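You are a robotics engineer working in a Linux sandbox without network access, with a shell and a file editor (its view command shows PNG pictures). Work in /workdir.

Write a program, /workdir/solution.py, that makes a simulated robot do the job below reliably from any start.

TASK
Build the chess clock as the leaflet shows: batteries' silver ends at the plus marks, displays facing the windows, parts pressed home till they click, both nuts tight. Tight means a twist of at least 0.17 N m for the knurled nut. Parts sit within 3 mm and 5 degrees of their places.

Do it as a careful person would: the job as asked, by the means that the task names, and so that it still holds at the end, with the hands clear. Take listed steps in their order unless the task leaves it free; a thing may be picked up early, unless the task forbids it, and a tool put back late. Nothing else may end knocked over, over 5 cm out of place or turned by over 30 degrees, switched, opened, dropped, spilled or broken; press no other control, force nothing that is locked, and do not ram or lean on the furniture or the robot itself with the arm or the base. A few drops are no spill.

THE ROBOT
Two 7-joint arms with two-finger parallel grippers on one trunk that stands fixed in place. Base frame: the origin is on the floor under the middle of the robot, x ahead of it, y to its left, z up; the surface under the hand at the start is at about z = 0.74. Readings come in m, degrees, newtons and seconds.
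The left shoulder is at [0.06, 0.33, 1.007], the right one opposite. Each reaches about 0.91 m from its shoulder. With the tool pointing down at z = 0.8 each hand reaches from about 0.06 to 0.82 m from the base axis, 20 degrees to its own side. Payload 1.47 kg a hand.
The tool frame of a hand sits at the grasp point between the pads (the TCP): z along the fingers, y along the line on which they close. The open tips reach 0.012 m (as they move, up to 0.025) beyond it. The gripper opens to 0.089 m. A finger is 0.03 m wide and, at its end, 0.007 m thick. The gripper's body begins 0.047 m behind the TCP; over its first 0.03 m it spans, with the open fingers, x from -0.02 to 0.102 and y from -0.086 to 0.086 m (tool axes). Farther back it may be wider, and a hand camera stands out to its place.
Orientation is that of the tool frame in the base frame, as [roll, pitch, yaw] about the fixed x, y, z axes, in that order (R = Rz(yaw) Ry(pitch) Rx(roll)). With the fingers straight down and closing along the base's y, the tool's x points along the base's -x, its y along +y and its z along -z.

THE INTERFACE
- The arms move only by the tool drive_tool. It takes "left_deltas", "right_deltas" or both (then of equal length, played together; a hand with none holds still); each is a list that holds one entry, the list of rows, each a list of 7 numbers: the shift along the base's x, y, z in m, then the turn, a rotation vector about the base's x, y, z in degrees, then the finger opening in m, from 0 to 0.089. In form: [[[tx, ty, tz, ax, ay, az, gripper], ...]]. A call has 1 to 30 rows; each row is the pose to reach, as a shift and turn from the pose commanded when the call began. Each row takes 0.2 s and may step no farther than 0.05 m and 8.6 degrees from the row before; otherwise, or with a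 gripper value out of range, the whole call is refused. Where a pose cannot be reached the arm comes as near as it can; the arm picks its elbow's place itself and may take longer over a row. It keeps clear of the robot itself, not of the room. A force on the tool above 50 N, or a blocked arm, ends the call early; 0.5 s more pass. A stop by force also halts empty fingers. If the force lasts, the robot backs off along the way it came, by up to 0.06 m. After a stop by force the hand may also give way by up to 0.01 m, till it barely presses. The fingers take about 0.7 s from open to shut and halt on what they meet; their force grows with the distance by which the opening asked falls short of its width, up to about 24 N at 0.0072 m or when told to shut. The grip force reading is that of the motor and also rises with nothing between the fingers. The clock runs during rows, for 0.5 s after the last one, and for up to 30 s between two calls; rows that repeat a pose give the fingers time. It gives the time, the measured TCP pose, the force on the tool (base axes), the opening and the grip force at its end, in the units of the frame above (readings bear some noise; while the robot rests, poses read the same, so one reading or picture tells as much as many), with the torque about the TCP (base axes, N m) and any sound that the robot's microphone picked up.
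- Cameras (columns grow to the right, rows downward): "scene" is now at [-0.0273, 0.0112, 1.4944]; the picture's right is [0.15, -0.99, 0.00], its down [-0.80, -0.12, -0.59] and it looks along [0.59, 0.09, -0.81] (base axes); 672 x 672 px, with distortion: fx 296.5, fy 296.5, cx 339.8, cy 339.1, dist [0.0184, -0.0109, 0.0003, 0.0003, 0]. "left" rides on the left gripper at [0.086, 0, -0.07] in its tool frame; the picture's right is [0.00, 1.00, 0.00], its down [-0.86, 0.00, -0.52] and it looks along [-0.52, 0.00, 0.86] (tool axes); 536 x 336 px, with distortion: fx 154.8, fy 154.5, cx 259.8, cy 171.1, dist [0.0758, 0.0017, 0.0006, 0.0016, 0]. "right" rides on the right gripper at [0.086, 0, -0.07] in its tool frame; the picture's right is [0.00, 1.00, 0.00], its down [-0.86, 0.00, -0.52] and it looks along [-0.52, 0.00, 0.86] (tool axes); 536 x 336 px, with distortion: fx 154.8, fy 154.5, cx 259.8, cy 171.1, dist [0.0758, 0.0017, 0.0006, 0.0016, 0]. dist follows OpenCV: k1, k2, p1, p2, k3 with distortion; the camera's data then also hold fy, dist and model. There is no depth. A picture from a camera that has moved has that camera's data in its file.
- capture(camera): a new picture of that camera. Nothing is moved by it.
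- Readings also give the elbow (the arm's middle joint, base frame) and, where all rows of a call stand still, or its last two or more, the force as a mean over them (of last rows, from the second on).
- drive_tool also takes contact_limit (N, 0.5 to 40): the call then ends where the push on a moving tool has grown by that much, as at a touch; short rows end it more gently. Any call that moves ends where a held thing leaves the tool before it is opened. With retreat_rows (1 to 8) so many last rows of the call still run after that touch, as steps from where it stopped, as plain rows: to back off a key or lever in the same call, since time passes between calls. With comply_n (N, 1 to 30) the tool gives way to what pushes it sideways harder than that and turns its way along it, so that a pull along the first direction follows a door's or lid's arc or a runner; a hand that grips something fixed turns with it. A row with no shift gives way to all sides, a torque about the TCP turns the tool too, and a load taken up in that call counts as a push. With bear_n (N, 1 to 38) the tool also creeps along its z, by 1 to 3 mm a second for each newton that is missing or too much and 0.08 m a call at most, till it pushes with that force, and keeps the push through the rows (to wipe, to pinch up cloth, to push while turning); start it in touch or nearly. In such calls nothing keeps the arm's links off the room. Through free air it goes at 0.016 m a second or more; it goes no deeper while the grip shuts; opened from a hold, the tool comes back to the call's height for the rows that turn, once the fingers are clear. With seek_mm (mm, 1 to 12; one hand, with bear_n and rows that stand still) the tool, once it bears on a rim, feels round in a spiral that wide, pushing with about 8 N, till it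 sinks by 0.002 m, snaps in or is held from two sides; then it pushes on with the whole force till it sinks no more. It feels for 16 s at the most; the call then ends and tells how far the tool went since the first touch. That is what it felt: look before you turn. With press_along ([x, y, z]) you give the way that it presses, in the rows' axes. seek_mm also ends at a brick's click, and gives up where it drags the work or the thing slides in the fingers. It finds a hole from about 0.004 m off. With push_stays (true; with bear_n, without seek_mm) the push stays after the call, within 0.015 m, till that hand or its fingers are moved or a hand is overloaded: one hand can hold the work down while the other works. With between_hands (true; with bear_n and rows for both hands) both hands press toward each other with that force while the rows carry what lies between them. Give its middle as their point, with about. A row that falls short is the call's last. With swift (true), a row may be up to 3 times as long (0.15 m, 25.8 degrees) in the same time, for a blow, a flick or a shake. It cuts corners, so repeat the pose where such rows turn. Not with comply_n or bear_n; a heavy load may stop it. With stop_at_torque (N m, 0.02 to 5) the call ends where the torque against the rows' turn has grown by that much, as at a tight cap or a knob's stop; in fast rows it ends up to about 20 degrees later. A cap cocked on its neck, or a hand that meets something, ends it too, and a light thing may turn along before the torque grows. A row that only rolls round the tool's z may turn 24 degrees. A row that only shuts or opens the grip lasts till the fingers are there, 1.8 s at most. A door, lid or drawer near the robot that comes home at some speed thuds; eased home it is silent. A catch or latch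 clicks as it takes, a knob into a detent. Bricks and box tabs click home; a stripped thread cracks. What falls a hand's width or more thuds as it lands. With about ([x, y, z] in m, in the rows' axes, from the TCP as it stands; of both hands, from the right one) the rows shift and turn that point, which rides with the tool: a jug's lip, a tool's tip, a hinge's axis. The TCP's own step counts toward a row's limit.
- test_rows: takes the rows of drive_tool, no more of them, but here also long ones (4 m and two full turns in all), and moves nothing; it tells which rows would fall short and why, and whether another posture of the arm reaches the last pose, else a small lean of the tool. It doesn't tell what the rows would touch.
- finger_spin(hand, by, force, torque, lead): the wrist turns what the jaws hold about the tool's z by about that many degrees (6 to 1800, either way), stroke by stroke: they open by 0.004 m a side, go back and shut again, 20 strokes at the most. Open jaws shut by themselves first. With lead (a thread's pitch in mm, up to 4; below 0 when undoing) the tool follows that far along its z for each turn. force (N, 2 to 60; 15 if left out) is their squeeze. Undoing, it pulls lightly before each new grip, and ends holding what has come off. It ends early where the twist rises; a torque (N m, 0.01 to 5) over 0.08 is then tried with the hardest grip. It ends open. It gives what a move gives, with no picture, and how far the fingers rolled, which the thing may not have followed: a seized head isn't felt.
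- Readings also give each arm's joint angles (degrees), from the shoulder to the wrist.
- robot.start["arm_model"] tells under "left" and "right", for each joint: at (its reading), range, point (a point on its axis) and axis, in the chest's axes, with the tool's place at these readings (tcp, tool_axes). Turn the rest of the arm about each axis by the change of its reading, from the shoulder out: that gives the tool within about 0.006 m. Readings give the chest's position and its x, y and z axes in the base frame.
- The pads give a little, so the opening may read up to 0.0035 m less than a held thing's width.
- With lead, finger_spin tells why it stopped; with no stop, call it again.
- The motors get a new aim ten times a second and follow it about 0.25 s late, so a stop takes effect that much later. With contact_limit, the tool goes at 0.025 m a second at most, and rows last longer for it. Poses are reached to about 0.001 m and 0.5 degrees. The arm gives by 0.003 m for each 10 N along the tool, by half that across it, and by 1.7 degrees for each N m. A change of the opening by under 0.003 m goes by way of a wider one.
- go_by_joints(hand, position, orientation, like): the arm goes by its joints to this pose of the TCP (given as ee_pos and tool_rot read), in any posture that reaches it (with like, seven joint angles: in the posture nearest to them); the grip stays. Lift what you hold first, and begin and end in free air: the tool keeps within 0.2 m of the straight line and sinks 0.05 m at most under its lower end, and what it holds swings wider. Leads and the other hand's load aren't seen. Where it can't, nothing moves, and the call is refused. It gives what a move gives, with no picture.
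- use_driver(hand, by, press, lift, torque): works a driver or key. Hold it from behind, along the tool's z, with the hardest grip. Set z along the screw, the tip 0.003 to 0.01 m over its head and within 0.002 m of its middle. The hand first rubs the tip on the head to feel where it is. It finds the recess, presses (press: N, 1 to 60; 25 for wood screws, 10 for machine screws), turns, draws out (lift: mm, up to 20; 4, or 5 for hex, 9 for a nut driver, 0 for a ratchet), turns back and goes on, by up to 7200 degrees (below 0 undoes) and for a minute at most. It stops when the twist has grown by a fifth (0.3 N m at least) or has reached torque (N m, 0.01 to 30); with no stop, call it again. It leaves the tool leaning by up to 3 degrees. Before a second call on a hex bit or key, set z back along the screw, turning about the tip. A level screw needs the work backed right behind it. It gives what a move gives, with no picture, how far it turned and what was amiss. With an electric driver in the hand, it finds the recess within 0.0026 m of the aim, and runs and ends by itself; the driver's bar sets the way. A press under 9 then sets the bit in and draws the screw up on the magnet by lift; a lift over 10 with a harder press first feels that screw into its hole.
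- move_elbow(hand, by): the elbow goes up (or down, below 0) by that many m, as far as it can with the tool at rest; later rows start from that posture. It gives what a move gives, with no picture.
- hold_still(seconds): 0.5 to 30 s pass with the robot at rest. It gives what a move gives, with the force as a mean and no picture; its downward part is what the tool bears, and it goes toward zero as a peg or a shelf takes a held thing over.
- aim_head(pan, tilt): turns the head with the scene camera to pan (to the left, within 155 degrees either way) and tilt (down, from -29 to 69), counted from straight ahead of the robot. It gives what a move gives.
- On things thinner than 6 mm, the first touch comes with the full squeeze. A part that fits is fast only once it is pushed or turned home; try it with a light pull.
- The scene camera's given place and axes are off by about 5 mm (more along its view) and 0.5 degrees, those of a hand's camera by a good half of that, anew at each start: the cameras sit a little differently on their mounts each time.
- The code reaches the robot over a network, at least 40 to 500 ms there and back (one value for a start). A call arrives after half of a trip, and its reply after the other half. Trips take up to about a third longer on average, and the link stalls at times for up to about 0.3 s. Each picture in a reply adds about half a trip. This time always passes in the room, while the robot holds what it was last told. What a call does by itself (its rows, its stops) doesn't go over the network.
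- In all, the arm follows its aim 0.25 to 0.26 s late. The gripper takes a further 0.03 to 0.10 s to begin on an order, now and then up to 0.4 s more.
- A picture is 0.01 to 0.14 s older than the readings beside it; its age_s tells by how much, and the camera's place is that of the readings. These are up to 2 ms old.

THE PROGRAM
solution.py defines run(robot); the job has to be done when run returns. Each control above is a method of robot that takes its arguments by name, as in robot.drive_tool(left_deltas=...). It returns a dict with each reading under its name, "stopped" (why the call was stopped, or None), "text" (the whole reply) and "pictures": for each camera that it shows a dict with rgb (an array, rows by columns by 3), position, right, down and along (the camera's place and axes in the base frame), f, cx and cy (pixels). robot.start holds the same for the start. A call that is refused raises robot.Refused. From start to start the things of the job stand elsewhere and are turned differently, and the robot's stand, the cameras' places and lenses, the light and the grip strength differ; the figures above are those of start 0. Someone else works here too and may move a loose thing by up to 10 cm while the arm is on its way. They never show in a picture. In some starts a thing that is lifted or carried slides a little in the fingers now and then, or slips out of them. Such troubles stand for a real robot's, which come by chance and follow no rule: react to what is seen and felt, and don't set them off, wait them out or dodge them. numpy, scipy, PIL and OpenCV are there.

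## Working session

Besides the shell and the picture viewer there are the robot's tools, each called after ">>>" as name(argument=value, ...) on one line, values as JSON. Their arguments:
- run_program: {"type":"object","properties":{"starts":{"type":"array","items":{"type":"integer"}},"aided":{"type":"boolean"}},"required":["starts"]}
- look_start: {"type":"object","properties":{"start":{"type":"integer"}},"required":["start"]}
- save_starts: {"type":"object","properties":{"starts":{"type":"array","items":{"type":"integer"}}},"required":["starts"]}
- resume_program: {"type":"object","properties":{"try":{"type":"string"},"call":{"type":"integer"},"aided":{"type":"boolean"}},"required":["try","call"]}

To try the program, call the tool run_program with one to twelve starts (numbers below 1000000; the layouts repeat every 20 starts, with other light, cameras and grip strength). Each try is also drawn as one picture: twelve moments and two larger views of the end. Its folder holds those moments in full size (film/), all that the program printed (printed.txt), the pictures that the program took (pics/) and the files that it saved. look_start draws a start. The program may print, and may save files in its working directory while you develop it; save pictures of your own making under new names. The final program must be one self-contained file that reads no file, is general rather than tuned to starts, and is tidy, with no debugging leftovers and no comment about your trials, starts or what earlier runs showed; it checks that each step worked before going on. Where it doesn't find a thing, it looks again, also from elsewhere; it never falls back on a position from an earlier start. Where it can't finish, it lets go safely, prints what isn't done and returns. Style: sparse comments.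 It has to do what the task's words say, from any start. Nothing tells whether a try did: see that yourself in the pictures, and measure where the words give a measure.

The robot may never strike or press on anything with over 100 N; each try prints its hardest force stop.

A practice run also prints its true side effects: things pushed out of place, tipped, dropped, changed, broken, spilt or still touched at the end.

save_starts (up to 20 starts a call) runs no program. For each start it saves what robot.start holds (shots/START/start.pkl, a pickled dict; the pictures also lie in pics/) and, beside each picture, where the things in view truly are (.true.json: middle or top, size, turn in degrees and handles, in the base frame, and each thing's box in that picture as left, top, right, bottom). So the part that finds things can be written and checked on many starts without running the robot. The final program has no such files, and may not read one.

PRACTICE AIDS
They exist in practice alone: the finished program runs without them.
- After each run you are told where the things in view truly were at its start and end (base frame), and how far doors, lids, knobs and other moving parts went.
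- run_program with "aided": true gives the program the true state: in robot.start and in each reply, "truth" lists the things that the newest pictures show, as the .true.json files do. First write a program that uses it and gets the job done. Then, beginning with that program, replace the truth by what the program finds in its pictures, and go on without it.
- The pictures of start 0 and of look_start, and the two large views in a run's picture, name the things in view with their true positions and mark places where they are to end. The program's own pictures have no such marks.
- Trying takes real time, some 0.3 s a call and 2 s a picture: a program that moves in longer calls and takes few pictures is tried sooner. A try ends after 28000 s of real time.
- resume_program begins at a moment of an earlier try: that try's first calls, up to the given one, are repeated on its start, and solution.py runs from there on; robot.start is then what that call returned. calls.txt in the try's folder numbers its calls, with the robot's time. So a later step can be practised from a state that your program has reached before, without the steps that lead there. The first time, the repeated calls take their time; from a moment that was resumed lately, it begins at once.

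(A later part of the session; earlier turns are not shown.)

```bash
cd /workdir; cat src/h_job.py | head -420
```

```text
# ---------------------------------------------------------------- handling parts

class Handler(Scout):
    """Picks parts up, measures how they are held and changes the hold."""

    def pick(self, thing, grasp):
        hand, root = grasp.hand, thing.carrier or thing
        closing = (thing.pose @ grasp.tool)[:3, 1]
        back = unit(UP - closing[2] * closing)
        self.sneak(hand, shift(*0.06 * back) @ thing.pose @ grasp.tool, grasp.opening)
        before, view = thing.pose, hand.look()
        self.table.update(view, thing.middle, 0.07)
        if thing.name == 'battery' and thing.pose is not None and thing.middle[2] < self.table.z + 0.0085:
            self.table.orient(view, thing, 0.04)
        if thing.pose is None or apart(thing.shape, before, thing.pose) > 0.012:
            raise Trouble('it is not where it was')
        goal = thing.pose @ grasp.tool
        free = hand.approach(shift(*0.022 * back) @ goal, 0.001) and hand.approach(goal)
        result = self.table.refine(hand.look(), root, root.pose)
        _log('  between', free, round(result.support, 2), result.count, _d(inv(root.pose) @ result.pose))  #dbg
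        if result.support < 0.4 and result.count > 40 and not thing.fallen:
            raise Trouble('it is not between the fingers')
        if free or norm((hand.pose - goal)[:3, 3]) < 0.003:
            hand.grip(0.0)
        slip = (inv(hand.pose) @ goal)[:3, 3]
        _log('gripped', thing.name, hand.read('width'), slip / MM, hand.read('ft_force'))  #dbg
        thing.haunts += [thing.pose] * (thing.carrier is not None)
        if abs(hand.read('width') - grasp.width) > 0.0032:
            hand.grip(grasp.opening)
            thing.tried.append(goal)
            thing.balks += 1
            thing.lose(fallen=True)
            raise Trouble('the fingers did not close on it')
        thing.put(hand, shift(slip[0], 0, slip[2]) @ grasp.held)
        thing.tried, thing.balks = [], 0
        hand.loaded, self.rig.clicked = True, False
        hand.go(shift(*0.01 * back) @ hand.aim, shift(*0.02 * back) @ hand.aim, step=0.015)

    def nudge(self, thing):
        """Pushes a part away from what hems it in; tells whether there is a way to do so."""
        shoves = Planner(self.table, thing).shoves(self.hands, thing.pose)
        cost, hand, start, move = min(shoves, key=first, default=[np.inf] * 4)
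        _log('NUDGE', thing.name, cost, move)  #dbg
        if not np.isfinite(cost):
            return False
        thing.tried.append(start)
        thing.balks -= 1
        if self.sneak(hand, shift(z=0.01) @ start, 0.0) and hand.approach(start):
            if not hand.play(hand.path([shift(*move) @ hand.aim], 0.005), contact_limit=4):
                thing.tried = [start]
            thing.put(None, shift(*(hand.pose - start)[:2, 3]) @ thing.pose)
        thing.lose(fallen=True)
        hand.rise(0.08)
        return True

    def check_hold(self, hand, view):
        """Measures where the part is between the fingers; tells whether it is about where it was."""
        thing = self.load(hand)
        shots, slack = [(view, hand.pose, self.table.bodies(thing))], np.array([0.001, 0.0008, 0.0004, 0.1, 0.3, 0.4])
        result, *rivals = (fit([(thing.shape, SAME)], place, shots, slack) for place in thing.places())
        _log('hold', thing.name, round(result.support, 2), result.count, ((result.pose - thing.place)[:3, 3] / MM).round(1), np.degrees(rotvec_of(result.pose @ inv(thing.place))).round(2), _true(thing.name, carry(hand.pose @ result.pose, thing.shape.middle), hand.pose))  #dbg
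        _show(view, [(thing.shape, hand.pose @ result.pose)], self.table.bodies(thing), 'hold')  #dbg
        steady = result.count < 20 or result.support > 0.45 and apart(thing.shape, thing.place, result.pose) < 0.0027
        if result.support > 0.6 and result.count > 30:
            thing.place = result.pose
        return steady and all(rival.weight() < 1.1 * result.weight() for rival in rivals)

    def measure(self, thing, shots, steady):
        """Measures from views of another camera how the part is held, widely unless the hold is steady."""
        shape, starts = thing.shape, thing.places()
        if not steady:
            evidence = [(Evidence(view, carry(frame @ thing.place, shape.middle), 1.3 * shape.radius + 0.012,
                                  shape.radius / 20, []), frame) for view, frame, _ in shots]
            guesses = [shift(z=z) @ turned(thing.place, [0, pitch, 0], 0.02 * UP)
                       for z, pitch in lattice([-0.003, 0.002, 0.008], np.linspace(-0.5, 0.5, 11))]
            starts += climb(lambda T: sum(e.support(shape, frame @ T) for e, frame in evidence), shape, guesses,
                            np.array([0.002, 0, 0.002, 0, 4, 0]), 3)
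            starts += [shift(z=z) @ thing.place for z in np.arange(-0.027, 0.009, 0.0025)] + guesses[3:8]
        slack = np.array([0.003, 0.001, 0.003, 0.5, 5, 20 if thing.name == 'buzzer' else 0.5])
        best = max((fit([(shape, SAME)], T, shots, slack, (6, 4, 3, 2, 2)) for T in starts),
                   key=lambda result: result.weight() * (1 - 0.03 * norm((result.pose - thing.place)[:3, 2])))
        _log('  shown', round(best.support, 2), best.count, _d(inv(thing.place) @ best.pose), _true(thing.name, carry(shots[-1][1] @ best.pose, shape.middle), shots[-1][1]))  #dbg
        for v, F, _ in shots: _show(v, [(shape, F @ best.pose)], [], 'shown')  #dbg
        if best.support > 0.4:
            thing.place = best.pose

    def gauge_plug(self, buzzer, view):
        """Measures from a view of its underside how the buzzer's square plug is turned."""
        shots, slack = [(view, buzzer.pose, None)], np.array([0.002, 0.002, 0.002, 0.3, 0.3, 20])
        best = max((fit([(BUZZER, SAME)], pose(yaw=yaw), shots, slack, (5, 4, 3, 3, 2, 2)) for yaw in range(0, 90, 15)),
                   key=Fit.weight)
        buzzer.place, buzzer.symmetry = buzzer.place @ pose(yaw=yaw_of(best.pose)), 90
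        _log('  plug', round(best.support, 2), best.count, _d(best.pose))  #dbg
        _show(view, [(BUZZER, buzzer.pose)], [], 'plug')  #dbg

    def present(self, hand, steady):
        """Shows the held part to the other hand's camera: its sides unless the hold is steady, and its plug."""
        thing, watcher, sign = self.load(hand), self.other(hand), hand.sign
        stage = np.array([0.42, -0.1 * sign, self.table.z + 0.265])
        post = stage - [0, (0.014 + 0.4 * thing.shape.radius * thing.large) * sign, 0.072]
        yaws = 180 + sign * np.array((78, 102) if thing.shape.radius < 0.025 else (0, 25))
        waiting = pose(stage + [0, 0.16 * sign, 0.02], yaws[0]) @ DOWN

        def shot(attitude):
            hand.go(centred(thing.shape, attitude @ thing.place, stage) @ inv(thing.place))
            return watcher.look(), hand.pose, None

        hand.travel(waiting, self.table.z + 0.2)
        watcher.travel(pose(post, -90 * sign, 80) @ DOWN, post[2])
        if not steady:
            righting = unit(np.cross(UP, thing.place[:3, 2])) * np.radians(min(tilt_of(DOWN @ thing.place), 20))
            self.measure(thing, [shot(pose(yaw=yaw) @ DOWN @ turned(SAME, righting)) for yaw in yaws], False)
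        if thing.name == 'buzzer' and tilt_of(DOWN @ thing.place) < 50:
            self.gauge_plug(thing, shot(pose(yaw=-90 * sign, pitch=-90) @ DOWN)[0])
        hand.go(shift(y=0.12 * sign) @ hand.aim, waiting)
        self.park(watcher)

    def hand_over(self, giver, holds):
        """Passes the part to the other hand, which takes it in one of these holds."""
        thing, taker = self.load(giver), self.other(giver)
        width, body = thing.kind.width * MM, gripper(giver.read('width')).points
        body = carry(inv(thing.place), body[body[:, 2] < -0.02])
        options = []
        for rank, held in enumerate(holds):
            cost = rank / 4 - 300 * gripper(width + 0.012).distance(carry(held, body))
            for lean, roll in product((90, 65, 45, 20, 0), range(0, 360, 30)):
                T = pose(yaw=-90 * giver.sign, pitch=-lean) @ pose(yaw=roll) @ DOWN
                part = centred(thing.shape, T @ thing.place, np.array([0.45, 0, self.table.z + 0.26]))
                options.append((cost + giver.strain(part @ inv(thing.place)) + taker.strain(part @ inv(held)), part, held))
        cost, part, held = min(options, key=first)
        _log('HANDOVER', thing.name, cost, giver.posture(part @ inv(thing.place)).round(2), taker.posture(part @ inv(held)).round(2))  #dbg
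        if not np.isfinite(cost):
            return self.set_down(giver)
        self.park(taker)
        giver.travel(part @ inv(thing.place), self.table.z + 0.22)
        ready = part @ inv(held) @ shift(z=-0.04)
        taker.go(shift(y=0.12 * taker.sign) @ ready, ready, opening=width + 0.012)
        self.measure(thing, [(hand.look(), giver.pose, None) for hand in self.hands], True)
        taker.approach(thing.pose @ inv(held))
        taker.grip(0.0)
        _log('  taken', taker.read('width'), _d(inv(taker.pose) @ thing.pose @ inv(held)), taker.read('ft_force'))  #dbg
        taken = abs(taker.read('width') - width) < 0.002
        if taken:
            slip = (inv(taker.pose) @ thing.pose - held)[:3, 3]
            thing.put(taker, shift(slip[0], 0, slip[2]) @ held)
            taker.loaded = True
        leaver = giver if taken else taker
        leaver.grip(max(leaver.read('width'), 0 if taken else width) + 0.01)
        away = leaver.aim @ shift(z=-0.05)
        leaver.go(away, shift(y=0.1 * leaver.sign) @ away, step=0.015)
        return self.park(leaver)

    def free_spot(self, thing, hand):
        """A clear place on the table that this hand reaches, and if it can be, the other one too."""
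        table = self.table
        points = np.concatenate([carry(T, shape.points[::9]) for shape, T in table.bodies(thing)] + [table.surface[~table.bare]])
        spots = table.surface[table.inland(table.surface) > thing.shape.radius + 0.04][::3]
        spots = spots[np.abs(norm((spots - hand.shoulder)[:, :2]) - 0.48) < 0.19]
        room = np.array([norm(points[:, :2] - spot[:2]).min() for spot in spots]) - thing.shape.radius
        far = norm(spots - self.other(hand).shoulder)
        return spots[np.argmin(np.maximum(far, 0.68) - 6 * np.minimum(room, 0.04))]

    def set_down(self, hand, seats=(), sure=False):
        """Puts the held part on a free spot, upright if the hold allows it and turned to suit the seats."""
        thing, opening = self.load(hand), hand.read('width') + 0.008
        spot, planner = self.free_spot(thing, hand), Planner(self.table, thing)
        options = []
        for yaw, (penalty, attitude) in product(range(0, 360, 30), ((0, SAME), (3 * AWKWARD, DOWN @ thing.place))):
            rest = grounded(thing.shape, centred(thing.shape, pose(yaw=yaw) @ attitude, spot), self.table.z)
            if seats and thing.symmetry and not penalty:
                penalty = min(planner.best(self.hands, rest, seats, (0, 8, -8)).cost, 2 * AWKWARD)
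            options.append((penalty + planner.cost(hand, rest @ inv(thing.place), opening, 0.08), rest))
        rest = min(options, key=first)[1]
        _log('SETDOWN', thing.name, spot, tilt_of(rest), min(options, key=first)[0])  #dbg
        self.bring(hand, shift(z=0.035) @ rest @ inv(thing.place))
        hand.lower(0.038, 2.5, 0.002)
        hand.grip(opening)
        thing.put(None, rest)
        if not sure or tilt_of(rest) > 1:
            thing.lose(fallen=True)
        hand.rise(0.06)

    def back_off(self):
        """Lifts the hands off the work and takes note of a part that has left them."""
        for hand in self.hands:
            thing = self.load(hand)
            if thing and (hand.read('width') < 0.002 or not hand.loaded):
                _log('LOST', thing.name, thing.middle)  #dbg
                thing.lose(fallen=True)
                hand.grip(max(hand.opening, 0.004))
            if hand.pose[2, 3] < self.table.z + 0.15:
                hand.rise(self.table.z + 0.16 - hand.pose[2, 3])
        if norm((self.hands[0].pose - self.hands[1].pose)[:3, 3]) < 0.2:
            for hand in self.hands:
                away = hand.aim @ shift(z=-0.04)
                hand.go(away, shift(y=0.1 * hand.sign) @ away)


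# ---------------------------------------------------------------- the job

# The leaflet's steps: part, seat on the board in mm, and turn.
STEPS = [('buzzer', (0, 24, 12), 0), ('timer', (0, -14, 12.4), 90),
         ('battery', (27.5, 42, 12), -90), ('battery', (27.5, -42, 12), -90),
         ('display', (-30, 44, 12), -90), ('display', (-30, -44, 12), -90),
         ('long panel', (39, 0, 10), 90), ('window panel', (-39, 0, 10), 90),
         ('short panel', (0, 86, 10), 0), ('short panel', (0, -86, 10), 0),
         ('top panel', (0, 0, 60), -90), ('nut', (40, 87, 65), 0), ('nut', (40, -87, 65), 0),
         ('white button', (0, 52, 66.5), 0), ('black button', (0, -52, 66.5), 0),
         ('yellow button', (30, 0, 66.5), 0), ('red button', (-30, 0, 66.5), 0)]
MISSES = 3                  # failed attempts at its seat after which a part is picked up afresh
THREAD, PITCH = 6, 1.0      # mm
TWISTS = (0.24, 0.24, 0.24, 0.21, 0.21, 0.19)   # N m; less where the fingers slip on the knurl


class Job(Handler):
    def seats(self, thing, seat):
        return [self.board.pose @ seat @ turn for turn in equivalents(thing.symmetry)]

    def gap(self, thing, seat):
        """How far the part still stands above its seat."""
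        return (inv(self.board.pose @ seat) @ thing.pose)[2, 3]

    def fetch(self, thing, seat):
        """Picks the part up; one that no hand can take to its seat is first moved nearer."""
        if thing.name == 'top panel':
            self.orient_top(self.look_over(thing.middle), thing)
        planner, seats = Planner(self.table, thing), self.seats(thing, seat)
        grasp = Grasp(np.inf)
        if tilt_of(thing.pose) < 5:
            grasp = planner.best(self.hands, thing.pose, seats, **dict(leans=(0,)) if thing.name == 'nut' else {})
        if grasp.cost > AWKWARD and thing.fallen:
            grasp = min(grasp, planner.rescue(self.hands, thing.pose, seats), key=lambda g: g.cost)
        relayed = grasp.cost > AWKWARD and not thing.fallen and thing.name not in WALLS
        if relayed:
            spot = self.free_spot(thing, min(self.hands, key=lambda hand: norm(thing.middle - hand.shoulder)))
            grasp = planner.best(self.hands, thing.pose, [pose(spot, yaw) for yaw in range(0, 360, 30)])
        _log('PLAN', thing.name, round(grasp.cost, 2), grasp.hand and (grasp.hand.side, grasp.opening, grasp.hand.posture(thing.pose @ grasp.tool).round(2), _d(grasp.held)), 'RELAY' * bool(relayed))  #dbg
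        effort = planner.cost(grasp.hand, thing.pose @ grasp.tool, grasp.opening, 0) if grasp.hand else np.inf
        if effort + 2 * thing.balks > CRAMPED and not thing.carrier and self.nudge(thing):
            return
        if grasp.cost > HOPELESS:
            raise Defeat('neither hand can get at it')
        self.pick(thing, grasp)
        if relayed:
            self.set_down(grasp.hand, seats, sure=True)

    def align(self, hand, seat, measured):
        """Brings the held part to just above its seat."""
        thing = self.load(hand)
        depth = thing.kind.depth * MM

        def above(height):
            return shift(z=height) @ self.board.pose @ seat @ inv(thing.place)

        high = max(depth + 0.025, 0.09 - seat[2, 3])
        aside = -0.1 * self.board.pose[:3, 0] * (thing.name == 'top panel')
        self.bring(hand, shift(*aside) @ above(high))
        if not self.check_hold(hand, self.follow_board(hand)) and not measured:
            raise Trouble('it has moved in the fingers')
        if apart(thing.shape, thing.pose, above(high) @ thing.place) > 0.006:
            hand.travel(above(high), hand.aim[2, 3])
        hand.approach(above(depth + 0.002), 0.0007 if 'panel' in thing.name else 0.0012)
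        if self.gap(thing, seat) > depth + 0.009:
            raise Trouble('something is in its way')

    def wiggle(self, hand, length, sink=0.0, drift=0.0, **options):
        """Rubs the part lightly around on its seat's rim; it ends lower by sink and farther along by drift."""
        part, rows = self.load(hand).pose, []
        for t in np.linspace(0, 1, 29)[1:]:
            size = min(1, 5 * t, 5 * (1 - t))
            move = size * np.array([length * np.sin(7 * np.pi * t), 0.0013 * np.sin(9 * np.pi * t), 0])
            move += np.sqrt(t) * np.array([drift, 0, -sink])
            rows.append(part @ pose(move, 0.4 * size * np.sin(4 * np.pi * t)) @ inv(part) @ hand.aim)
        hand.drive(rows, **options)

    def slide_in(self, hand, thing, seat):
        """Feels a panel into its grooves or over its studs, and pushes it down."""
        wall, rubs = thing.name in WALLS, 0
        while (force := hand.probe(0.0012)) or self.gap(thing, seat) > (thing.kind.depth - 3) * MM:
            if force and rubs == 4:
                raise Trouble('it did not enter')
            if force:
                rubs += 1
                free_end = np.clip(hand.torque_about(thing.pose[:3, 3]) @ thing.pose[:3, 1] / 0.1, -1, 1)
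                _log('  rests', _d(inv(self.board.pose @ seat) @ thing.pose), hand.read('mean force'), round(free_end, 1))  #dbg
                self.wiggle(hand, 0.0016 if wall else 0.0013, (5.5 - force) * 0.0003, wall * free_end * 0.0008)
        hand.lower(self.gap(thing, seat) + 0.012, 10, 0.003)
        _log('push', _d(inv(self.board.pose @ seat) @ thing.pose))  #dbg
        if self.gap(thing, seat) > (thing.kind.short + 2) * MM:
            raise Trouble('it sticks')
        self.let_go(hand, thing)

    def let_go(self, hand, thing):
        hand.grip(hand.read('width') + RELEASE)
        thing.put(None, thing.pose)

    def click_home(self, hand, thing):
        """Unless the part has clicked already, presses it home with the finger tips."""
        hand.rise(0.025)
        if self.rig.clicked:
            return
        top = carry(thing.pose, [0, 0, thing.shape.high[2]])
        tip = carry(hand.aim, [np.clip(-0.09 * hand.aim[2, 0], -0.015, 0.015), 0, tip_reach(0)])
        hand.grip(0.0)
        hand.approach(shift(*top + 0.005 * UP - tip) @ hand.aim, np.inf)
        hand.lower(0.02, 18, 0.001)
        _log('  pressed', thing.name, ((carry(hand.pose, [0, 0, tip_reach(0)]) - top) / MM).round(1), self.rig.clicked)  #dbg
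        if not self.rig.clicked:
            thing.lose(fallen=True)
            thing.misses = MISSES
            raise Trouble('it did not click home')

    def lay_in(self, hand, battery, seat):
        """Dips the flat end into the holder, draws it to its contact and lays the battery down."""
        home = self.board.pose @ seat
        way = [home @ shift(along * MM, 0, gap * MM) @ turned(SAME, [0, -np.radians(dip), 0], BATTERY.middle)
               for along, gap, dip in ((1.2, 17, 8), (1.2, 10.5, 8), (-1.5, 10.5, 8), (-1.8, 6, 0))]
        hand.go(*(T @ inv(battery.place) for T in way), step=0.0015)
        _log('  laid', _d(inv(home) @ battery.pose), hand.read('mean force'), hand.read('ft_torque'))  #dbg
        hand.lower(0.003, 3, 0.0008)
        _log('  laid', _d(inv(home) @ battery.pose), hand.read('ft_force'))  #dbg
        self.let_go(hand, battery)
        self.click_home(hand, battery)

    def square_up(self, hand, buzzer, seat):
        """Dips the plug halfway into its socket, feels its play there and turns it to the middle of that."""
        hand.lower(self.gap(buzzer, seat) - 0.0033, 2, 0.001)
        if self.gap(buzzer, seat) > 0.0045:
            return
        start, ends = hand.aim, []
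        for side in SIDES:
            turns = [turned(start, np.radians(side * yaw) * UP, buzzer.middle) for yaw in range(1, 29)]
            if self.rig.clicked:
                return
            hand.drive(turns, stop_at_torque=0.03)
            ends.append(yaw_of(hand.pose @ inv(start)))
            hand.go(start)
        _log('  FEEL', np.round(ends, 1), round(self.gap(buzzer, seat) / MM, 1))  #dbg
        if 20 < ends[0] - ends[1] < 36 and not self.rig.clicked:
            hand.go(turned(start, np.radians(np.mean(ends)) * UP, buzzer.middle))

    def press_in(self, hand, thing, seat):
        if thing.name == 'buzzer':
            self.square_up(hand, thing, seat)
        if not self.rig.clicked:
            hand.drive([hand.aim] * 3, bear_n=14, seek_mm=3, press_along=[0, 0, -1])
        _log('seek', _d(inv(self.board.pose @ seat) @ thing.pose))  #dbg
        aside = norm((self.board.pose @ seat - thing.pose)[:2, 3])
        if not self.rig.clicked and (aside > 0.004 or self.gap(thing, seat) > (thing.kind.depth - 2) * MM):
            raise Trouble('it did not enter')
        self.let_go(hand, thing)
        self.click_home(hand, thing)

    def screw_on(self, hand, nut, seat):
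        """Sets the nut on its stud and runs it down until it is tight."""
        hand.lower(0.008, 2.5, 0.0006)
        _log('touch', _d(inv(self.board.pose @ seat) @ nut.pose))  #dbg
        for length in (0.0012, 0.002):
            if self.gap(nut, seat) > (THREAD + 1) * MM:
                self.wiggle(hand, length, bear_n=2.5, press_along=[0, 0, -1])
                _log('wiggle', _d(inv(self.board.pose @ seat) @ nut.pose))  #dbg
        if self.gap(nut, seat) > (THREAD + 2) * MM:
            raise Trouble('it did not go on its stud')
        hand.loaded, rolled, wide = False, 0, nut.kind.width * MM + 0.012
        nut.put(self.board, shift(z=THREAD * MM) @ seat)
        for torque in TWISTS:
            centre = nut.pose @ holding(nut.kind, 0, 0)
            if rolled or norm((hand.pose - centre)[:3, 3] * (1, 1, 0.5)) > 0.0016:
                hand.grip(wide)
                hand.approach(turned(centre, np.radians(yaw_of(hand.pose @ inv(centre))) * UP))
            reply = self.rig.call('finger_spin', hand=hand.side, by=900, lead=PITCH, torque=torque)
            hand.aim, hand.opening = hand.pose, wide
            rolled += reply['fingers rolled']
            nut.put(self.board, shift(z=max(0, THREAD - rolled / 360 * PITCH) * MM) @ seat)
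            self.table.track(hand.look(), self.board)
            _log('   nut', rolled, reply['stopped'], _true('nut', nut.middle, SAME))  #dbg
            if 'twist' in (reply['stopped'] or '') and self.gap(nut, seat) < 0.002:
                return
            if hand.read('width') < nut.kind.width * MM:
                break
        hand.rise(0.08)
        self.verify(hand, nut)
        raise Defeat('it does not come tight')

    def verify(self, hand, thing):
        """Makes sure by sight that the part is where it has been put on the board."""
        result = self.table.refine(self.follow_board(hand), thing, thing.pose)
        _log('  verify', thing.name, round(result.support, 2), result.count, round(apart(thing.shape, thing.pose, result.pose) / MM, 1))  #dbg
        if result.count > 40 and (result.support < 0.3 or norm((thing.pose - result.pose)[:3, 3]) > 0.003):
            found = self.survey(thing, thing.middle)
            if found is not None and norm(carry(found, thing.shape.middle) - thing.middle) > 0.005:
                thing.put(None, found)
                thing.fallen = True
                raise Trouble('it is not in its place')

    def insert(self, hand, seat, measured):
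        thing = self.load(hand)
        self.align(hand, seat, measured)
        method = {'nut': self.screw_on, 'battery': self.lay_in, 'panel': self.slide_in}
        method.get(thing.name.split()[-1], self.press_in)(hand, thing, seat)
        thing.put(self.board, seat)
        hand.rise(0.08)
        self.verify(hand, thing)
        _log('DONE', thing.name, 'board', _d(self.board.pose), _true(thing.name, thing.middle, self.board.pose))  #dbg

    def lodged(self, thing, seat):
        """Whether the part has dropped straight into its seat and lacks no more than the last push."""
        gap = 0 if 'panel' in thing.name else np.clip(self.gap(thing, seat), 0, 0.6 * thing.kind.depth * MM)
        goals = [self.board.pose @ seat @ pose(gap * UP, yaw) for yaw in range(0, 360, thing.symmetry or 3)]
        return thing.name not in ('nut', 'buzzer') and min(apart(thing.shape, thing.pose, T) for T in goals) < 0.0028

    def finish(self, thing, seat):
        """Presses a lodged part home."""
        _log('LODGED', thing.name)  #dbg
        if 'panel' not in thing.name:
            grasp = Planner(self.table, thing).best(self.hands, thing.pose, self.seats(thing, seat))
            if grasp.hand is None:
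                thing.misses = MISSES
                raise Trouble('it cannot be pressed where it is')
            self.sneak(grasp.hand, shift(z=0.03) @ thing.pose @ grasp.tool, 0.0)
```

```bash
cd /workdir; sed -n 420,500p src/h_job.py; cat src/z_debug.py
```

```text
            self.sneak(grasp.hand, shift(z=0.03) @ thing.pose @ grasp.tool, 0.0)
            self.click_home(grasp.hand, thing)
            grasp.hand.rise(0.08)
        thing.put(self.board, seat)

    def advance(self, thing, seat):
        """Takes the part one stage nearer to its seat, from wherever it is."""
        if thing.carrier not in self.hands:
            if thing.pose is None:
                self.find(thing.carrier or thing)
                _log('FOUND', thing.name, thing.middle, round(tilt_of(thing.pose)), _true(thing.name, thing.middle, SAME))  #dbg
            if thing.misses < MISSES and self.lodged(thing, seat):
                return self.finish(thing, seat)
            thing.misses = 0
            return self.fetch(thing, seat)
        hand, planner = thing.carrier, Planner(self.table, thing)
        steady = self.check_hold(hand, hand.look()) and not thing.misses
        if thing.misses < MISSES and (not steady or thing.name == 'buzzer'):
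            self.present(hand, steady)
        seats = self.seats(thing, seat)
        cost, goal = planner.placing(hand, thing.place, hand.read('width'), seats)
        off_axis = thing.name == 'nut' and (norm(thing.place[:2, 3]) > 0.0025 or tilt_of(thing.place @ DOWN) > 4)
        _log('  onward', steady, round(cost, 1), off_axis)  #dbg
        bearable = (TOUCHING if thing.name == 'buzzer' else AWKWARD + 2) + 5 * thing.regrasps
        if cost < bearable and thing.misses < MISSES and not off_axis:
            thing.misses += 1
            return self.insert(hand, inv(self.board.pose) @ goal, not steady)
        holds = planner.free_holds(thing.place, hand.read('width'))
        thing.regrasps += 1
        return self.hand_over(hand, holds) if holds else self.set_down(hand, seats, sure=steady and not thing.fallen)

    def fit_part(self, thing, seat):
        troubled = False
        thing.haunts = [self.board.pose @ seat]
        for _ in range(30):
            try:
                if troubled:
                    self.back_off()
                troubled = False
                if thing.carrier is self.board:
                    return
                self.advance(thing, seat)
            except Trouble as trouble:
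                print(f'The {thing.name}: {trouble}.')
                _log('TROUBLE', thing.name, trouble)  #dbg
                troubled = True
        raise Defeat('too many attempts have failed')

    def withdraw(self):
        """Lets go of whatever is held and takes the hands away."""
        with suppress(Trouble):
            self.back_off()
        for hand in sorted(self.hands, key=lambda h: not h.loaded):
            with suppress(Trouble):
                if hand.loaded:
                    self.set_down(hand)
                self.park(hand)

    def build(self):
        steps = list(STEPS)
        try:
            self.prepare()
            while steps:
                name, at, yaw = steps[0]
                thing = next(t for t in self.table.things if t.name == name and t.carrier is not self.board)
                self.fit_part(thing, pose(np.array(at) * MM, 90 * self.plus_side(at[1]) if name == 'battery' else yaw))
                del steps[0]
            print('The clock is built.')
        except (Trouble, Defeat) as reason:
            print(f'Stopped at the {steps[0][0]}: {reason}. Not fitted:', ', '.join(step[0] for step in steps))
        self.withdraw()


def run(robot):
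    Job(robot).build()


import pickle as _pickle  #dbg
class _Recorder:  #dbg
    def __init__(self, robot):  #dbg
        self._r, self.start, self.Refused, self.n = robot, robot.start, robot.Refused, 0  #dbg
        self._f = open('record.pkl', 'wb'); self._dump('start', {}, robot.start)  #dbg
    def _dump(self, name, args, o):  #dbg
        o = dict(o); o['pictures'] = {c: {k: v for k, v in p.items() if k != 'rgb'} for c, p in o.get('pictures', {}).items()}  #dbg
        _pickle.dump((name, args, o), self._f); self._f.flush()  #dbg
    def __getattr__(self, name):  #dbg
        def f(**a):  #dbg
            o = getattr(self._r, name)(**a); self._dump(name, a, o); self.n += 1; _N[0] = self.n  #dbg
            if name == 'capture': _TRUTH[:] = o.get('truth') or []  #dbg
            extra = [l for l in o['text'].split('\n') if l.split(':')[0] not in self.start and 'joints allow' not in l and 'mean' not in l[:40] and l.strip()]  #dbg
            opt = {k: (round(v, 2) if isinstance(v, float) else v) for k, v in a.items() if 'deltas' not in k and k != 'press_along'}  #dbg
            if name != 'capture' and (extra or opt):  #dbg
                s = a.get('hand') or ('left' if 'left_deltas' in a else 'right')  #dbg
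                print(f'   [{self.n}] {name[:6]} {s[0]} {opt} F{o[s + "_ft_force"]} w{o[s + "_width"]}', ' | '.join(extra)[:420])  #dbg
            return o  #dbg
        return f  #dbg
_N = [0]  #dbg
def _log(*a): print(f'[{_N[0]}]', *a)  #dbg
def _d(T): return ' '.join(f'{v:.2f}' for v in [*(T[:3, 3] / MM), *np.degrees(rotvec_of(T))])  #dbg
def _show(view, bodies, others, tag):  #dbg
    nm = {id(k.shape): n for n, k in KINDS.items()}; B = lambda l: [(nm[id(s)], T) for s, T in l]  #dbg
    if _SAVE: _pickle.dump((_N[0], view._n, tag, view.given, view.mount, view._rob, B(bodies), B(others)), _SAVE[0]); _SAVE[0].flush()  #dbg
_SAVE, _TRUTH = [], []  #dbg
def _true(name, at, frame):  #dbg
    c = [np.array(t['centre']) - at for t in _TRUTH if name.split()[-1] in t['name'] and 'centre' in t]  #dbg
    return 'true-est ' + str((min(c, key=norm) @ frame[:3, :3] / MM).round(1)) if c else ''  #dbg
_look = Rig.look  #dbg
def _look2(self, *a):  #dbg
    v = _look(self, *a); v._n = _N[0]; v._rob = [(h.read('width'), h.pose) for h in self.hands]; return v  #dbg
Rig.look = _look2  #dbg
_run = run  #dbg
def run(robot):  #dbg
    import contextlib, traceback; _SAVE.append(open('shows.pkl', 'wb'))  #dbg
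    np.set_printoptions(precision=4, suppress=True, linewidth=200)  #dbg
    with open('log.txt', 'w', buffering=1) as f, contextlib.redirect_stdout(f):  #dbg
        try: _run(_Recorder(robot))  #dbg
        except Exception: print(traceback.format_exc())  #dbg
    print(''.join(open('log.txt').readlines()[-2:])[-300:])  #dbg
```

```bash
cd /workdir; cat src/d_world.py src/e_robot.py
```

```text
# ---------------------------------------------------------------- what is on the table

@dataclass(frozen=True)
class Kind:
    shape: Shape
    hue: int
    symmetry: int = 360     # the turn after which it looks the same; 0 if round
    width: float = 0        # mm between the pads
    pinch: float = 0        # mm from its underside up to where it is held
    bite: float = 0         # mm that the finger tips reach beyond that
    floor: float = 0        # mm from its underside up to the lowest place for a finger
    depth: float = 0        # mm from first touching its place to being home
    offsets: tuple = (0,)   # mm along it where it may be held
    short: float = 0        # mm short of home where it stays by itself if let go


KINDS = {
    'board': Kind(BOARD, GREEN),
    'rack': Kind(RACK, WARM),
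    'stand': Kind(STAND, WARM),
    'tray': Kind(TRAY, WARM, 180),
    'buzzer': Kind(BUZZER, BLACK, 0, 15, 12.5, 5, 7, 6),
    'timer': Kind(TIMER, BLUE, 180, 16, 9, 3, 5.8, 5.6, (6.5, -6.5)),
    'battery': Kind(BATTERY, BLUE, 360, 14, 7, 3, 2, 12, (7, -7), 5),
    'display': Kind(DISPLAY, BLACK, 360, 7, 30, 9, 15, 6),
    'window panel': Kind(WINDOW_PANEL, WARM, 180, 4, 46, 4.5, 41.5, 50, (24, -24), 20),
    'long panel': Kind(LONG_PANEL, WARM, 180, 4, 42, 8, 25, 50, (25, -25, 40, -40), 20),
    'short panel': Kind(SHORT_PANEL, WARM, 180, 4, 42, 8, 25, 50, short=20),
    'top panel': Kind(TOP_PANEL, WARM, 360, 14, 13, 6.5, 6, 14),
    'nut': Kind(NUT, WARM, 0, 25, 9, 4.5, 2, 9),
    'yellow button': Kind(button_shape('yellow', 17), WARM, 0, 17, 9, 5, 2, 8),
    'red button': Kind(button_shape('red', 17), RED, 0, 17, 9, 5, 2, 8),
    'black button': Kind(button_shape('black', 30), BLACK, 0, 30, 9, 5, 2, 8),
    'white button': Kind(button_shape('ivory', 30), WHITE, 0, 30, 9, 5, 2, 8),
}
HOLDS = {
    'rack': [('window panel', 0, 0, 4), ('long panel', 0, 50, 4), ('short panel', 52, -50, 4),
             ('short panel', -52, -50, 4)],
    'stand': [('display', 43, 0, 3), ('display', -43, 0, 3)],
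}
LOOSE = ['top panel', 'battery', 'battery', 'timer', 'black button', 'buzzer', 'white button', 'red button',
         'nut', 'nut', 'yellow button', 'tray']
WALLS = ('window panel', 'long panel', 'short panel')
ON_TABLE = np.array([0.01, 0.01, 0, 0, 0, 10])
ANY_WAY = np.array([0.01, 0.01, 0.01, 10, 10, 10])


class Thing:
    """place is relative to what carries it, if anything does, and None while it is not found.

    A fallen thing may lie in any attitude; its haunts are poses that it is likely to drop into.
    tried holds the tool poses in which the hand could not get at it; balks counts failed picks less nudges.
    """

    def __init__(self, name, carrier=None, place=None):
        self.name, self.kind, self.shape = name, KINDS[name], KINDS[name].shape
        self.large, self.symmetry = self.shape.radius > 0.06, self.kind.symmetry
        self.carrier, self.place = carrier, place
        self.last_seen, self.fallen, self.haunts, self.tried = None, False, [], []
        self.balks = self.misses = self.regrasps = 0

    @property
    def pose(self):
        if self.carrier is None or self.place is None:
            return self.place
        return None if self.carrier.pose is None else self.carrier.pose @ self.place

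    @property
    def middle(self):
        return carry(self.pose, self.shape.middle)

    def put(self, carrier, place):
        self.carrier, self.place = carrier, place

    def lose(self, fallen=False):
        self.last_seen, self.fallen, self.symmetry = self.middle, fallen, self.kind.symmetry
        self.put(None, None)

    def places(self):
        """Its place and the like-looking ones: a display facing backward, a fallen button or nut upside down."""
        axes = [UP] * (self.name == 'display') + [SAME[0, :3]] * (self.fallen and self.name.endswith(('button', 'nut')))
        return [self.place] + [self.place @ turned(SAME, np.pi * axis, self.shape.centre[0]) for axis in axes]

    def most_upright(self, T):
        """Of the poses that look the same as this one, the most upright."""
        if self.kind.symmetry == 0:
            return T @ pose(yaw=np.degrees(np.arctan2(T[2, 1], T[2, 0])))
        rolls = [np.arctan2(-T[2, 1], T[2, 2])] if self.name == 'battery' else [0, np.pi * (self.name in WALLS)]
        return min((T @ turned(SAME, [roll, 0, 0], self.shape.middle) for roll in rolls), key=tilt_of)


class Table:
    def __init__(self):
        self.z = 0.74
        self.board = Thing('board')
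        self.things = [self.board]
        for name, parts in HOLDS.items():
            holder = Thing(name)
            self.things += [holder] + [Thing(n, holder, shift(*np.array(at) * MM)) for n, *at in parts]
        self.things += [Thing(name) for name in LOOSE]
        self.map = self.surface = self.bare = self.walls = None

    def bodies(self, *without):
        return [(t.shape, t.pose) for t in self.things
                if t.pose is not None and t not in without and t.carrier not in without]

    def members(self, thing, T=SAME):
        return [(thing.shape, T)] + [(t.shape, T @ t.place) for t in self.things if t.carrier is thing]

    def missing(self):
        return [t for t in self.things if t.place is None and not t.fallen]

    def locate(self, view, thing, guesses, radius):
        """The best score and pose for the thing, from guesses that are up to radius off."""
        size, middle = thing.shape.radius, thing.shape.middle
        centre = np.array([*carry(guesses[0], middle)[:2], self.z + 0.008])
        cell = max(size / 36, norm(centre - view.eye) / view.lens[0, 0] * 0.55)
        plan = Plan(view, centre, radius + 1.7 * size + 8 * cell + 0.01, cell, self.bodies(thing))

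        def trial(T, turn=0):
            T = turned(T, np.radians(turn) * UP, carry(T, middle))
            score, move = plan.match(self.members(thing, T), thing.kind.hue)
            return score, shift(*move) @ T

        best = max(map(trial, guesses), key=first)
        if len(guesses) > 1:
            best = max((trial(best[1], turn) for turn in (0, -3, 3, -6, 6)), key=first)
        return best

    def refine(self, view, thing, T, reach=4):
        reaches = (*range(reach if thing.large else 4, 1, -1), 2)
        return fit(self.members(thing), T, [(view, SAME, self.bodies(thing))], ON_TABLE, reaches)

    def orient(self, view, thing, margin=0.0):
        """Turns the thing end for end if its colours suit the view better that way."""
        pivot = thing.shape.centre[0]
        half_turn = turned(SAME, np.pi * UP, pivot)
        if thing.name == 'battery':
            lead = silveriness(view, thing.pose) - silveriness(view, thing.pose @ half_turn)
        else:
            cell = 0.7 * norm(thing.middle - view.eye) / view.lens[0, 0]
            others = self.bodies(thing, thing.carrier or thing)
            plan = Plan(view, carry(thing.pose, pivot), 1.6 * thing.shape.radius, cell, others)
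            lead = plan.prefers(self.members(thing, thing.pose), self.members(thing, thing.pose @ half_turn))
        _log('  orient', thing.name, round(lead, 2))  #dbg
        if lead < -margin:
            thing.place = thing.place @ half_turn

    def track(self, view, thing, radius=0.01, turn=8):
        """Measures anew a thing that has moved and turned no more than that; tells whether it was found."""
        result = self.refine(view, thing, thing.pose)
        guesses = [turned(thing.pose, np.radians(yaw) * UP, thing.middle) for yaw in range(-turn, turn + 1, 8)]
        if result.support < 0.75:
            score, T = self.locate(view, thing, guesses, radius)
            for guess in [T] * (score > 0.45) + guesses * (turn == 8):
                result = max(result, self.refine(view, thing, guess, 8), key=lambda r: r.support * min(r.count, result.count))
        _log('track', thing.name, round(result.support, 2), result.count, _d(inv(thing.pose) @ result.pose))  #dbg
        _show(view, self.members(thing, result.pose), self.bodies(thing), thing.name)  #dbg
        if result.support > 0.55:
            thing.place = result.pose
        return result.support > 0.55

    def around(self, view, centre, radius, share):
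        """The things that stand near centre with that share of them in sight."""
        standing = [t for t in self.things if t.carrier is None and t.place is not None and not t.fallen]
        return [t for t in standing if norm(t.middle - centre) < radius + t.shape.radius / 2
                and view.sees(carry(t.pose, t.shape.points[::5]), self.bodies(t)).mean() > share]

    def search(self, view, centre, radius, wanted, close=True):
        """Looks in one view for the wanted things; round things of one hue compete."""
        plan = Plan(view, np.array([*centre[:2], self.z + 0.008]), radius, 0.002 if close else 0.004, self.bodies())
        rivals = [Thing(name) for name, kind in KINDS.items() for t in wanted
                  if kind.hue == t.kind.hue and kind.symmetry == t.kind.symmetry == 0]
        options = []
        for thing in {t.name: t for t in rivals + wanted}.values():
            kind, size = thing.kind, np.sort(thing.shape.high - thing.shape.low)
            for spot, area in plan.blobs(kind.hue):
                if 0.25 < area / (size[1] * size[2]) < 4 and (not close or self.inland(spot) > 0.008):
                    guesses = [pose([*spot[:2], self.z], yaw) for yaw in range(0, kind.symmetry or 1, 12)]
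                    score, T = self.locate(view, thing, guesses, 0.5 * thing.shape.radius)
                    if score > 0.58:
                        result = self.refine(view, thing, T)
                        _log('  option', thing.name, round(score, 2), round(result.support, 2), spot[:2].round(3))  #dbg
                        options.append(((score + result.support) / 2 if close else score, result.pose, thing.name, spot))
        taken = []
        for score, T, name, spot in sorted(options, key=first, reverse=True):
            thing = next((t for t in wanted if t.name == name and t.place is None), None)
            if close and score < 0.68 or any(norm(spot - s) < 0.012 for s in taken):
                continue
            taken.append(spot)
            if thing:
                _log('found', thing.name, round(score, 2), T[:2, 3].round(3), round(yaw_of(T)), round(tilt_of(T)))  #dbg
                thing.put(None, T)
                for part in self.things:
                    if thing in (part, part.carrier) and part.kind.symmetry == 360:
                        self.orient(view, part)

    def update(self, view, centre, radius):
        """Checks the things around centre against a close view, and looks there for missing ones."""
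        obscured = any(thing.fallen and thing.place is None for thing in self.things)
        for thing in self.around(view, centre, radius, 0.7):
            if not self.track(view, thing) and thing is not self.board and not obscured:
                thing.lose()
        for large in (True, False):
            wanted = [t for t in self.missing() if t.large == large]
            if wanted:
                self.search(view, centre, 0.2, wanted)

    def evidence(self, view, thing, centre, radius, cell):
        """Evidence for the thing, leaving out what is seen past the table's edge."""
        result = Evidence(view, centre, radius, cell, self.bodies(thing))
        ground = view.eye + result.rays * (self.z - view.eye[2]) / np.minimum(result.rays[:, 2:], -1e-6)
        result.gain[(self.inland(ground) < 0.012) & np.isinf(result.depth)] = 0
        return result

    def trace(self, views, thing, spots):
        """How strong the best sign of a fallen thing is among the spots, and where it is."""
        shape, centre = thing.shape, spots.mean(0)
        radius, cell = norm(spots - centre).max() + shape.radius, np.sort(shape.high - shape.low)[1] / 8
        signs = np.sqrt([self.evidence(view, thing, centre, radius, cell).around(spots, shape) for view in views]).mean(0) ** 2
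        patch = (signs >= 0.5 * signs.max()) & (norm(spots - spots[signs.argmax()]) < 1.6 * shape.radius)
        return signs.max(), spots[patch].mean(0)

    def resolve(self, views, thing, spot):
        """The pose of a thing that lies near the spot in any attitude, or None."""
        shape, hub, known = thing.shape, thing.shape.centre[0], self.bodies(thing)
        ticks = np.linspace(-1, 1, 31) * (0.04 + shape.radius)
        seed = self.trace(views, thing, lattice(spot[0] + ticks, spot[1] + ticks, self.z + np.arange(0.004, 0.09, 0.004)))[1]
        evidence = [self.evidence(view, thing, seed, 1.6 * shape.radius + 0.012, shape.radius / 13) for view in views]
        area = np.prod(np.sort(shape.high - shape.low)[1:]) * len(views)
        stride, shots = np.repeat([0.15 + 4 * shape.radius, 1.5], 3), [(view, SAME, known) for view in views]

        def score(T):
            sunk = self.z - T[2, 3] - (shape.points @ T[2, :3]).min()
            return sum(e.support(shape, T) for e in evidence) / area - 0.3 * max(0, sunk / shape.radius - 0.1)

        def merit(option):
            bonus, result = option
            points = carry(result.pose, shape.points)
            room = min(points[:, 2].min() - self.z, *(s.distance(carry(inv(T), points)) for s, T in known))
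            sunk = max(0, -room - 0.0015) * all(apart(shape, T, result.pose) > 0.005 for T in thing.haunts)
            return bonus + result.support + 0.3 * score(result.pose) + 0.25 * np.log(result.count + 1) - 60 * sunk

        def variants(T):
            """Fits from this start: freely, and, which is likelier, at rest on what lies beneath."""
            above = carry(T, shape.middle) + 0.01 * UP
            floors = {self.z, max(self.z, above[2] - cast(known, above, -UP[None])[0][0])}
            starts = [(0, T, ANY_WAY)] + [(0.1, grounded(shape, T, z), ON_TABLE) for z in floors if np.abs(T[2, :3]).max() > 0.9999]
            return [(bonus, fit([(shape, SAME)], start, shots, slack)) for bonus, start, slack in starts]

        attitudes = [twist([0, 0, 0, *v]) for v in Rotation.random(150, 0).as_rotvec()]
        rough = climb(score, shape, [centred(shape, T, at) for T in attitudes for at in (seed, spot)], 2 * stride * ANY_WAY, 1)[0]
        middle = carry(rough, shape.middle)
        starts = climb(score, shape, [rough] + [centred(shape, T, middle) for T in attitudes], stride * ANY_WAY, 3)
        for pitch, roll in [(0, 0), (90, 0), (180, 0), (-90, 0), (0, 90), (0, -90)][:6 if thing.kind.symmetry else 3]:
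            level = [pose(yaw=yaw, pitch=pitch, roll=roll) for yaw in range(0, 360, 15)]
            level = [max((centred(shape, T, at) for T in level), key=score) for at in (middle, seed)]
            starts += climb(score, shape, level, stride * ANY_WAY * [1, 1, 1, 0, 0, 1], 1)
        if not thing.kind.symmetry:
            starts += [pose(carry(rough, hub), yaw, 90) @ shift(*-hub) for yaw in range(0, 360, 30)]
        options = [option for T in starts for option in variants(T)]
        options += [(0.12, fit([(shape, SAME)], T, shots, ON_TABLE)) for T in thing.haunts
                    if norm((T[:3, 3] - spot)[:2]) < ticks[-1]]
        rough = max(options, key=merit)[1].pose
        options += [option for axis in np.eye(3) for option in variants(rough @ turned(SAME, np.pi * axis, hub))]
        best = max(options, key=merit)[1]
        for o in sorted(options, key=merit)[-3:]: _log('  resolve', o[0], round(merit(o), 2), round(o[1].support, 2), o[1].count, round(score(o[1].pose), 2), carry(o[1].pose, shape.middle), round(tilt_of(o[1].pose)), _true(thing.name, carry(o[1].pose, shape.middle), SAME))  #dbg
        for v in views: _show(v, [(shape, best.pose)], known, 'fell')  #dbg
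        if best.count > 80 and best.support + min(2 * score(best.pose), 0.3) > 0.85:
            return thing.most_upright(best.pose)
        return None

    def inland(self, points):
        """How far the points are from the table's edge."""
        plan, distances = self.map
        cells = np.clip(np.rint((points - plan.grid[0, 0]) / plan.cell).astype(int), 0, len(distances) - 1)
        return distances[cells[..., 0], cells[..., 1]]

    def chart(self, view):
        """Maps the table top around the board, and takes what bounds it at the far side for walls."""
        plan = Plan(view, self.board.pose[:3, 3], 0.8, 0.004, self.bodies())
        r, g, b = np.moveaxis(cv2.blur(plan.rgb, (3, 3)), -1, 0)
        even = cv2.morphologyEx(g, cv2.MORPH_GRADIENT, square(3)) < 0.07
        bare = (plan.hue != HIDDEN) & even & (np.abs(r - b) < 0.08 * g) & (g > 0.7) & (g < 1.4)
        bare = cv2.morphologyEx(bare.astype(np.uint8), cv2.MORPH_OPEN, square(4))
        covered = cv2.dilate(bare, square(5)) | cv2.dilate(plan.known.astype(np.uint8), square(9))
        outline = max(cv2.findContours(covered, cv2.RETR_EXTERNAL, cv2.CHAIN_APPROX_NONE)[0], key=cv2.contourArea)
        top = cv2.drawContours(np.zeros_like(bare), [outline], -1, 1, -1)
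        top = cv2.morphologyEx(top, cv2.MORPH_CLOSE, square(25))
        self.map = plan, cv2.distanceTransform(top, cv2.DIST_L2, 3) * plan.cell
        self.surface, self.bare = (a[::2, ::2][top[::2, ::2] > 0] for a in (plan.grid, bare > 0))
        self.walls = plan.grid[:-1][top[:-1] > top[1:]]
        self.top, self.plan, self.baremap = top, plan, bare  #dbg


def square(size):
    return np.ones((size, size), np.uint8)


def silveriness(view, T):
    """How well the top of a battery's silver end fits at this pose: warmer than the table, but less so than wood."""
    points = lattice(np.arange(14.5, 23), [-13, 13, -3, -1, 1, 3], [14]) * MM
    red, _, blue = np.log(np.abs(view.colours(view.pixels(carry(T, points)))) + 4).T
    warmth = (red - blue).reshape(-1, 6)
    warmth = warmth[:, 2:] - warmth[:, :2].min(1, keepdims=True)
    return np.clip(np.minimum(warmth, 0.42 - warmth), -0.05, 0.15).mean()


# ---------------------------------------------------------------- the robot

ARM_SPAN, WRIST_BACK, WRIST_ASIDE = 0.636, 0.247, 0.076


class Rig:
    """The robot, its latest readings, and whether the part in work was heard to click home."""

    def __init__(self, robot):
        self.robot, self.reading, self.clicked = robot, dict(robot.start), False
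        self.hands = [Hand(self, 'left', 1), Hand(self, 'right', -1)]

    def call(self, control, **arguments):
        try:
            reply = getattr(self.robot, control)(**arguments)
        except self.robot.Refused as refusal:
            raise Trouble(f'{control} was refused: {refusal}') from refusal
        self.reading.update(reply)
        heard = ' '.join(line for line in reply['text'].splitlines() if line.startswith('heard'))
        for sound in re.findall('snap|click|pop', heard):
            self.clicked = sound != 'pop'
        return reply

    def look(self, camera, mount, bias=0.0):
        picture = self.call('capture', camera=camera)['pictures'][camera]
        picture = {**picture, 'position': np.add(picture['position'], bias)}
        return View(picture, mount, [(gripper(hand.read('width')), hand.pose) for hand in self.hands])


class Hand:
    """A posture is x, y, z, the camera's bearing from the shoulder's side, and the lean about x and y."""

    def __init__(self, rig, side, sign):
        self.rig, self.side, self.sign = rig, side, sign
        self.shoulder = np.add(rig.reading['chest position'], rig.reading['arm_model'][side]['point'][0])
        self.mount, self.bias = np.zeros(6), np.zeros(3)
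        self.aim, self.opening, self.loaded = self.pose, min(self.read('width'), 0.089), False

    def read(self, name):
        return self.rig.reading[f'{self.side}_{name}']

    @property
    def pose(self):
        return pose(self.read('ee_pos') + self.bias, *self.read('tool_rot')[::-1])

    def look(self):
        return self.rig.look(self.side, self.mount, self.bias)

    def azimuth(self, at):
        return np.degrees(np.arctan2(at[1] - self.shoulder[1], at[0] - self.shoulder[0]))

    def posture(self, T):
        lean = unit(np.cross(-UP, T[:3, 2])) * tilt_of(T @ DOWN)
        yaw = yaw_of(turned(T, -np.radians(lean)) @ DOWN)
        return np.array([*T[:3, 3], (yaw - self.azimuth(T[:3, 3])) % 360, *lean[:2]])

    def posed(self, posture):
        return turned(pose(posture[:3], posture[3] + self.azimuth(posture)) @ DOWN, np.radians([*posture[4:], 0]))

    def radial(self, azimuth, radius, z, lean=0.0):
        """The pose with a straight wrist and the fingers leaning outward."""
        return pose([*self.shoulder[:2], z], azimuth) @ pose([radius, 0, 0], 180, lean) @ DOWN

    def span(self, T):
        flange = T[:3, 3] - WRIST_BACK * T[:3, 2] - self.shoulder
        along = flange @ T[:3, 2]
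        return np.hypot(along, norm(flange - along * T[:3, 2]) - WRIST_ASIDE)

    def reaches(self, T):
        return 0.15 < self.span(T) < ARM_SPAN and 25 < self.posture(T)[3] < 335

    def within_reach(self, T):
        """The pose, drawn in toward the shoulder as far as is needed."""
        inward = unit((self.shoulder - T[:3, 3]) * (1, 1, 0))
        for _ in range(4):
            T = shift(*inward * max(0, self.span(T) - ARM_SPAN - 0.004)) @ T
        return T

    def strain(self, T):
        """How awkward a pose is in which the hand meets the other one in the air."""
        ahead, outward, up = T[:3, 2] * (1, self.sign, 1)
        if not self.reaches(T) or abs(ahead) > 0.55 or outward > 0.1 or up > 0.1:
            return np.inf
        return ((self.posture(T)[3:5].sum() - 180) / 110) ** 4 + 3 * abs(ahead)

    def drive(self, poses, opening=None, **options):
        """Plays the poses as rows; gives the reason if they did not run to their end."""
        self.opening = self.opening if opening is None else opening
        rows = [[*(T[:3, 3] - self.aim[:3, 3]), *np.degrees(rotvec_of(T @ inv(self.aim))), self.opening]
                for T in poses]
        reply = self.rig.call('drive_tool', **{f'{self.side}_deltas': [np.array(rows).tolist()]}, **options)
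        fell_short = 'out of reach' in reply['text']
        self.aim = self.pose if reply['stopped'] or fell_short or 'bear_n' in options else poses[-1]
        if self.loaded and self.read('width') < 0.002:
            raise Trouble('it has left the fingers')
        if 'left the tool' in (reply['stopped'] or ''):
            return self.drive(poses[np.abs(poses - self.aim).sum((1, 2)).argmin():], **options)
        if fell_short and norm((self.pose - poses[-1])[:3, 3]) > 0.008:
            return 'out of reach'
        return reply['stopped']

    def path(self, waypoints, step):
        here, poses = self.posture(self.aim), []
        by_joint = 180 + self.sign * self.read('joint angles')[6]
        here[3] = by_joint + wrap(here[3] - by_joint)
        for there in map(self.posture, waypoints):
            count = int(norm(there[:3] - here[:3]) / step) + 1
            while True:
                leg = [self.posed(p) for p in np.linspace(here, there, count + 1)]
                if all(norm(rotvec_of(b @ inv(a))) < np.radians(7.9) for a, b in zip(leg, leg[1:])):
                    break
                count += 1 + count // 8
            here, poses = there, poses + leg[1:]
        return poses

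    def play(self, poses, opening=None, **options):
        """Like drive, for any number of poses."""
        calls = (self.drive(poses[begin:begin + 22], opening, **options) for begin in range(0, len(poses), 22))
        return next(filter(None, calls), None)

    def go(self, *waypoints, opening=None, step=0.035):
        waypoints = [self.within_reach(T) for T in waypoints]
        stopped = self.play([self.within_reach(T) for T in self.path(waypoints, step)] + [waypoints[-1]] * 2, opening)
        if stopped:
            raise Trouble(f'the {self.side} hand did not arrive: {stopped}')

    def approach(self, goal, tolerance=0.0007):
        """Moves gently to the goal until the measured pose agrees with it; tells whether the way was free."""
        for _ in range(6):
            if self.play(self.path([goal @ shift(z=-0.002), goal], 0.005) + [goal], contact_limit=6):
                return False
            error, turn = (self.pose - goal)[:3, 3], rotvec_of(self.pose @ inv(goal))
            if norm(error * (1, 1, 0.6)) < tolerance and norm(turn) < 8 * tolerance:
                break
            self.aim = shift(*0.6 * error) @ turned(goal, 0.5 * turn)
        _log('  settled', _, (error / MM).round(1), np.degrees(turn).round(2))  #dbg
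        return True

    def lower(self, distance, limit, step):
        """Goes down until the push reaches the limit; tells whether it did."""
        goal = shift(z=-distance) @ self.aim
        return bool(self.drive(self.path([goal], max(step, distance / 27)) + [goal] * 2, contact_limit=limit))

    def rise(self, distance):
        self.go(shift(z=min(distance / 2, 0.01)) @ self.aim, shift(z=distance) @ self.aim, step=0.015)

    def probe(self, distance):
        """Goes down a little; gives the force with which something then bears the tool up."""
        self.drive([shift(z=-distance) @ self.aim] * 5)
        force = np.array(self.read('mean force'))
        return force[2] * (force[2] > 0.55 + 0.2 * norm(force[:2]))

    def torque_about(self, point):
        return self.read('ft_torque') + np.cross(self.pose[:3, 3] - point, self.read('mean force'))

    def untwist(self):
        """Brings the upper arm's roll, which drifts from move to move, back to its middle."""
        roll = self.sign * (self.posture(self.aim)[3] - 180)
        like = [float(-self.sign * self.azimuth(self.aim[:3, 3])), 10, 0, 100, 0, 75, float(roll)]
        with suppress(Trouble):
            self.rig.call('go_by_joints', hand=self.side, position=self.read('ee_pos'),
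                          orientation=self.read('tool_rot'), like=like)
            self.aim = self.pose

    def travel(self, goal, height, opening=None):
        """Goes up to that height, across and down again."""
        if abs(self.read('joint angles')[2]) > (70 if self.loaded else 35):
            self.rise(max(0, height + 0.04 - self.aim[2, 3]))
            self.untwist()
        up, over = (shift(z=max(0, height - T[2, 3])) @ T for T in (self.aim, goal))
        if opening is not None and self.aim[2, 3] < height - 0.01:
            self.go(up)
        self.go(up, over, goal, opening=opening)

    def grip(self, opening):
        self.loaded = False
        self.drive([self.aim] * 2, opening)
```

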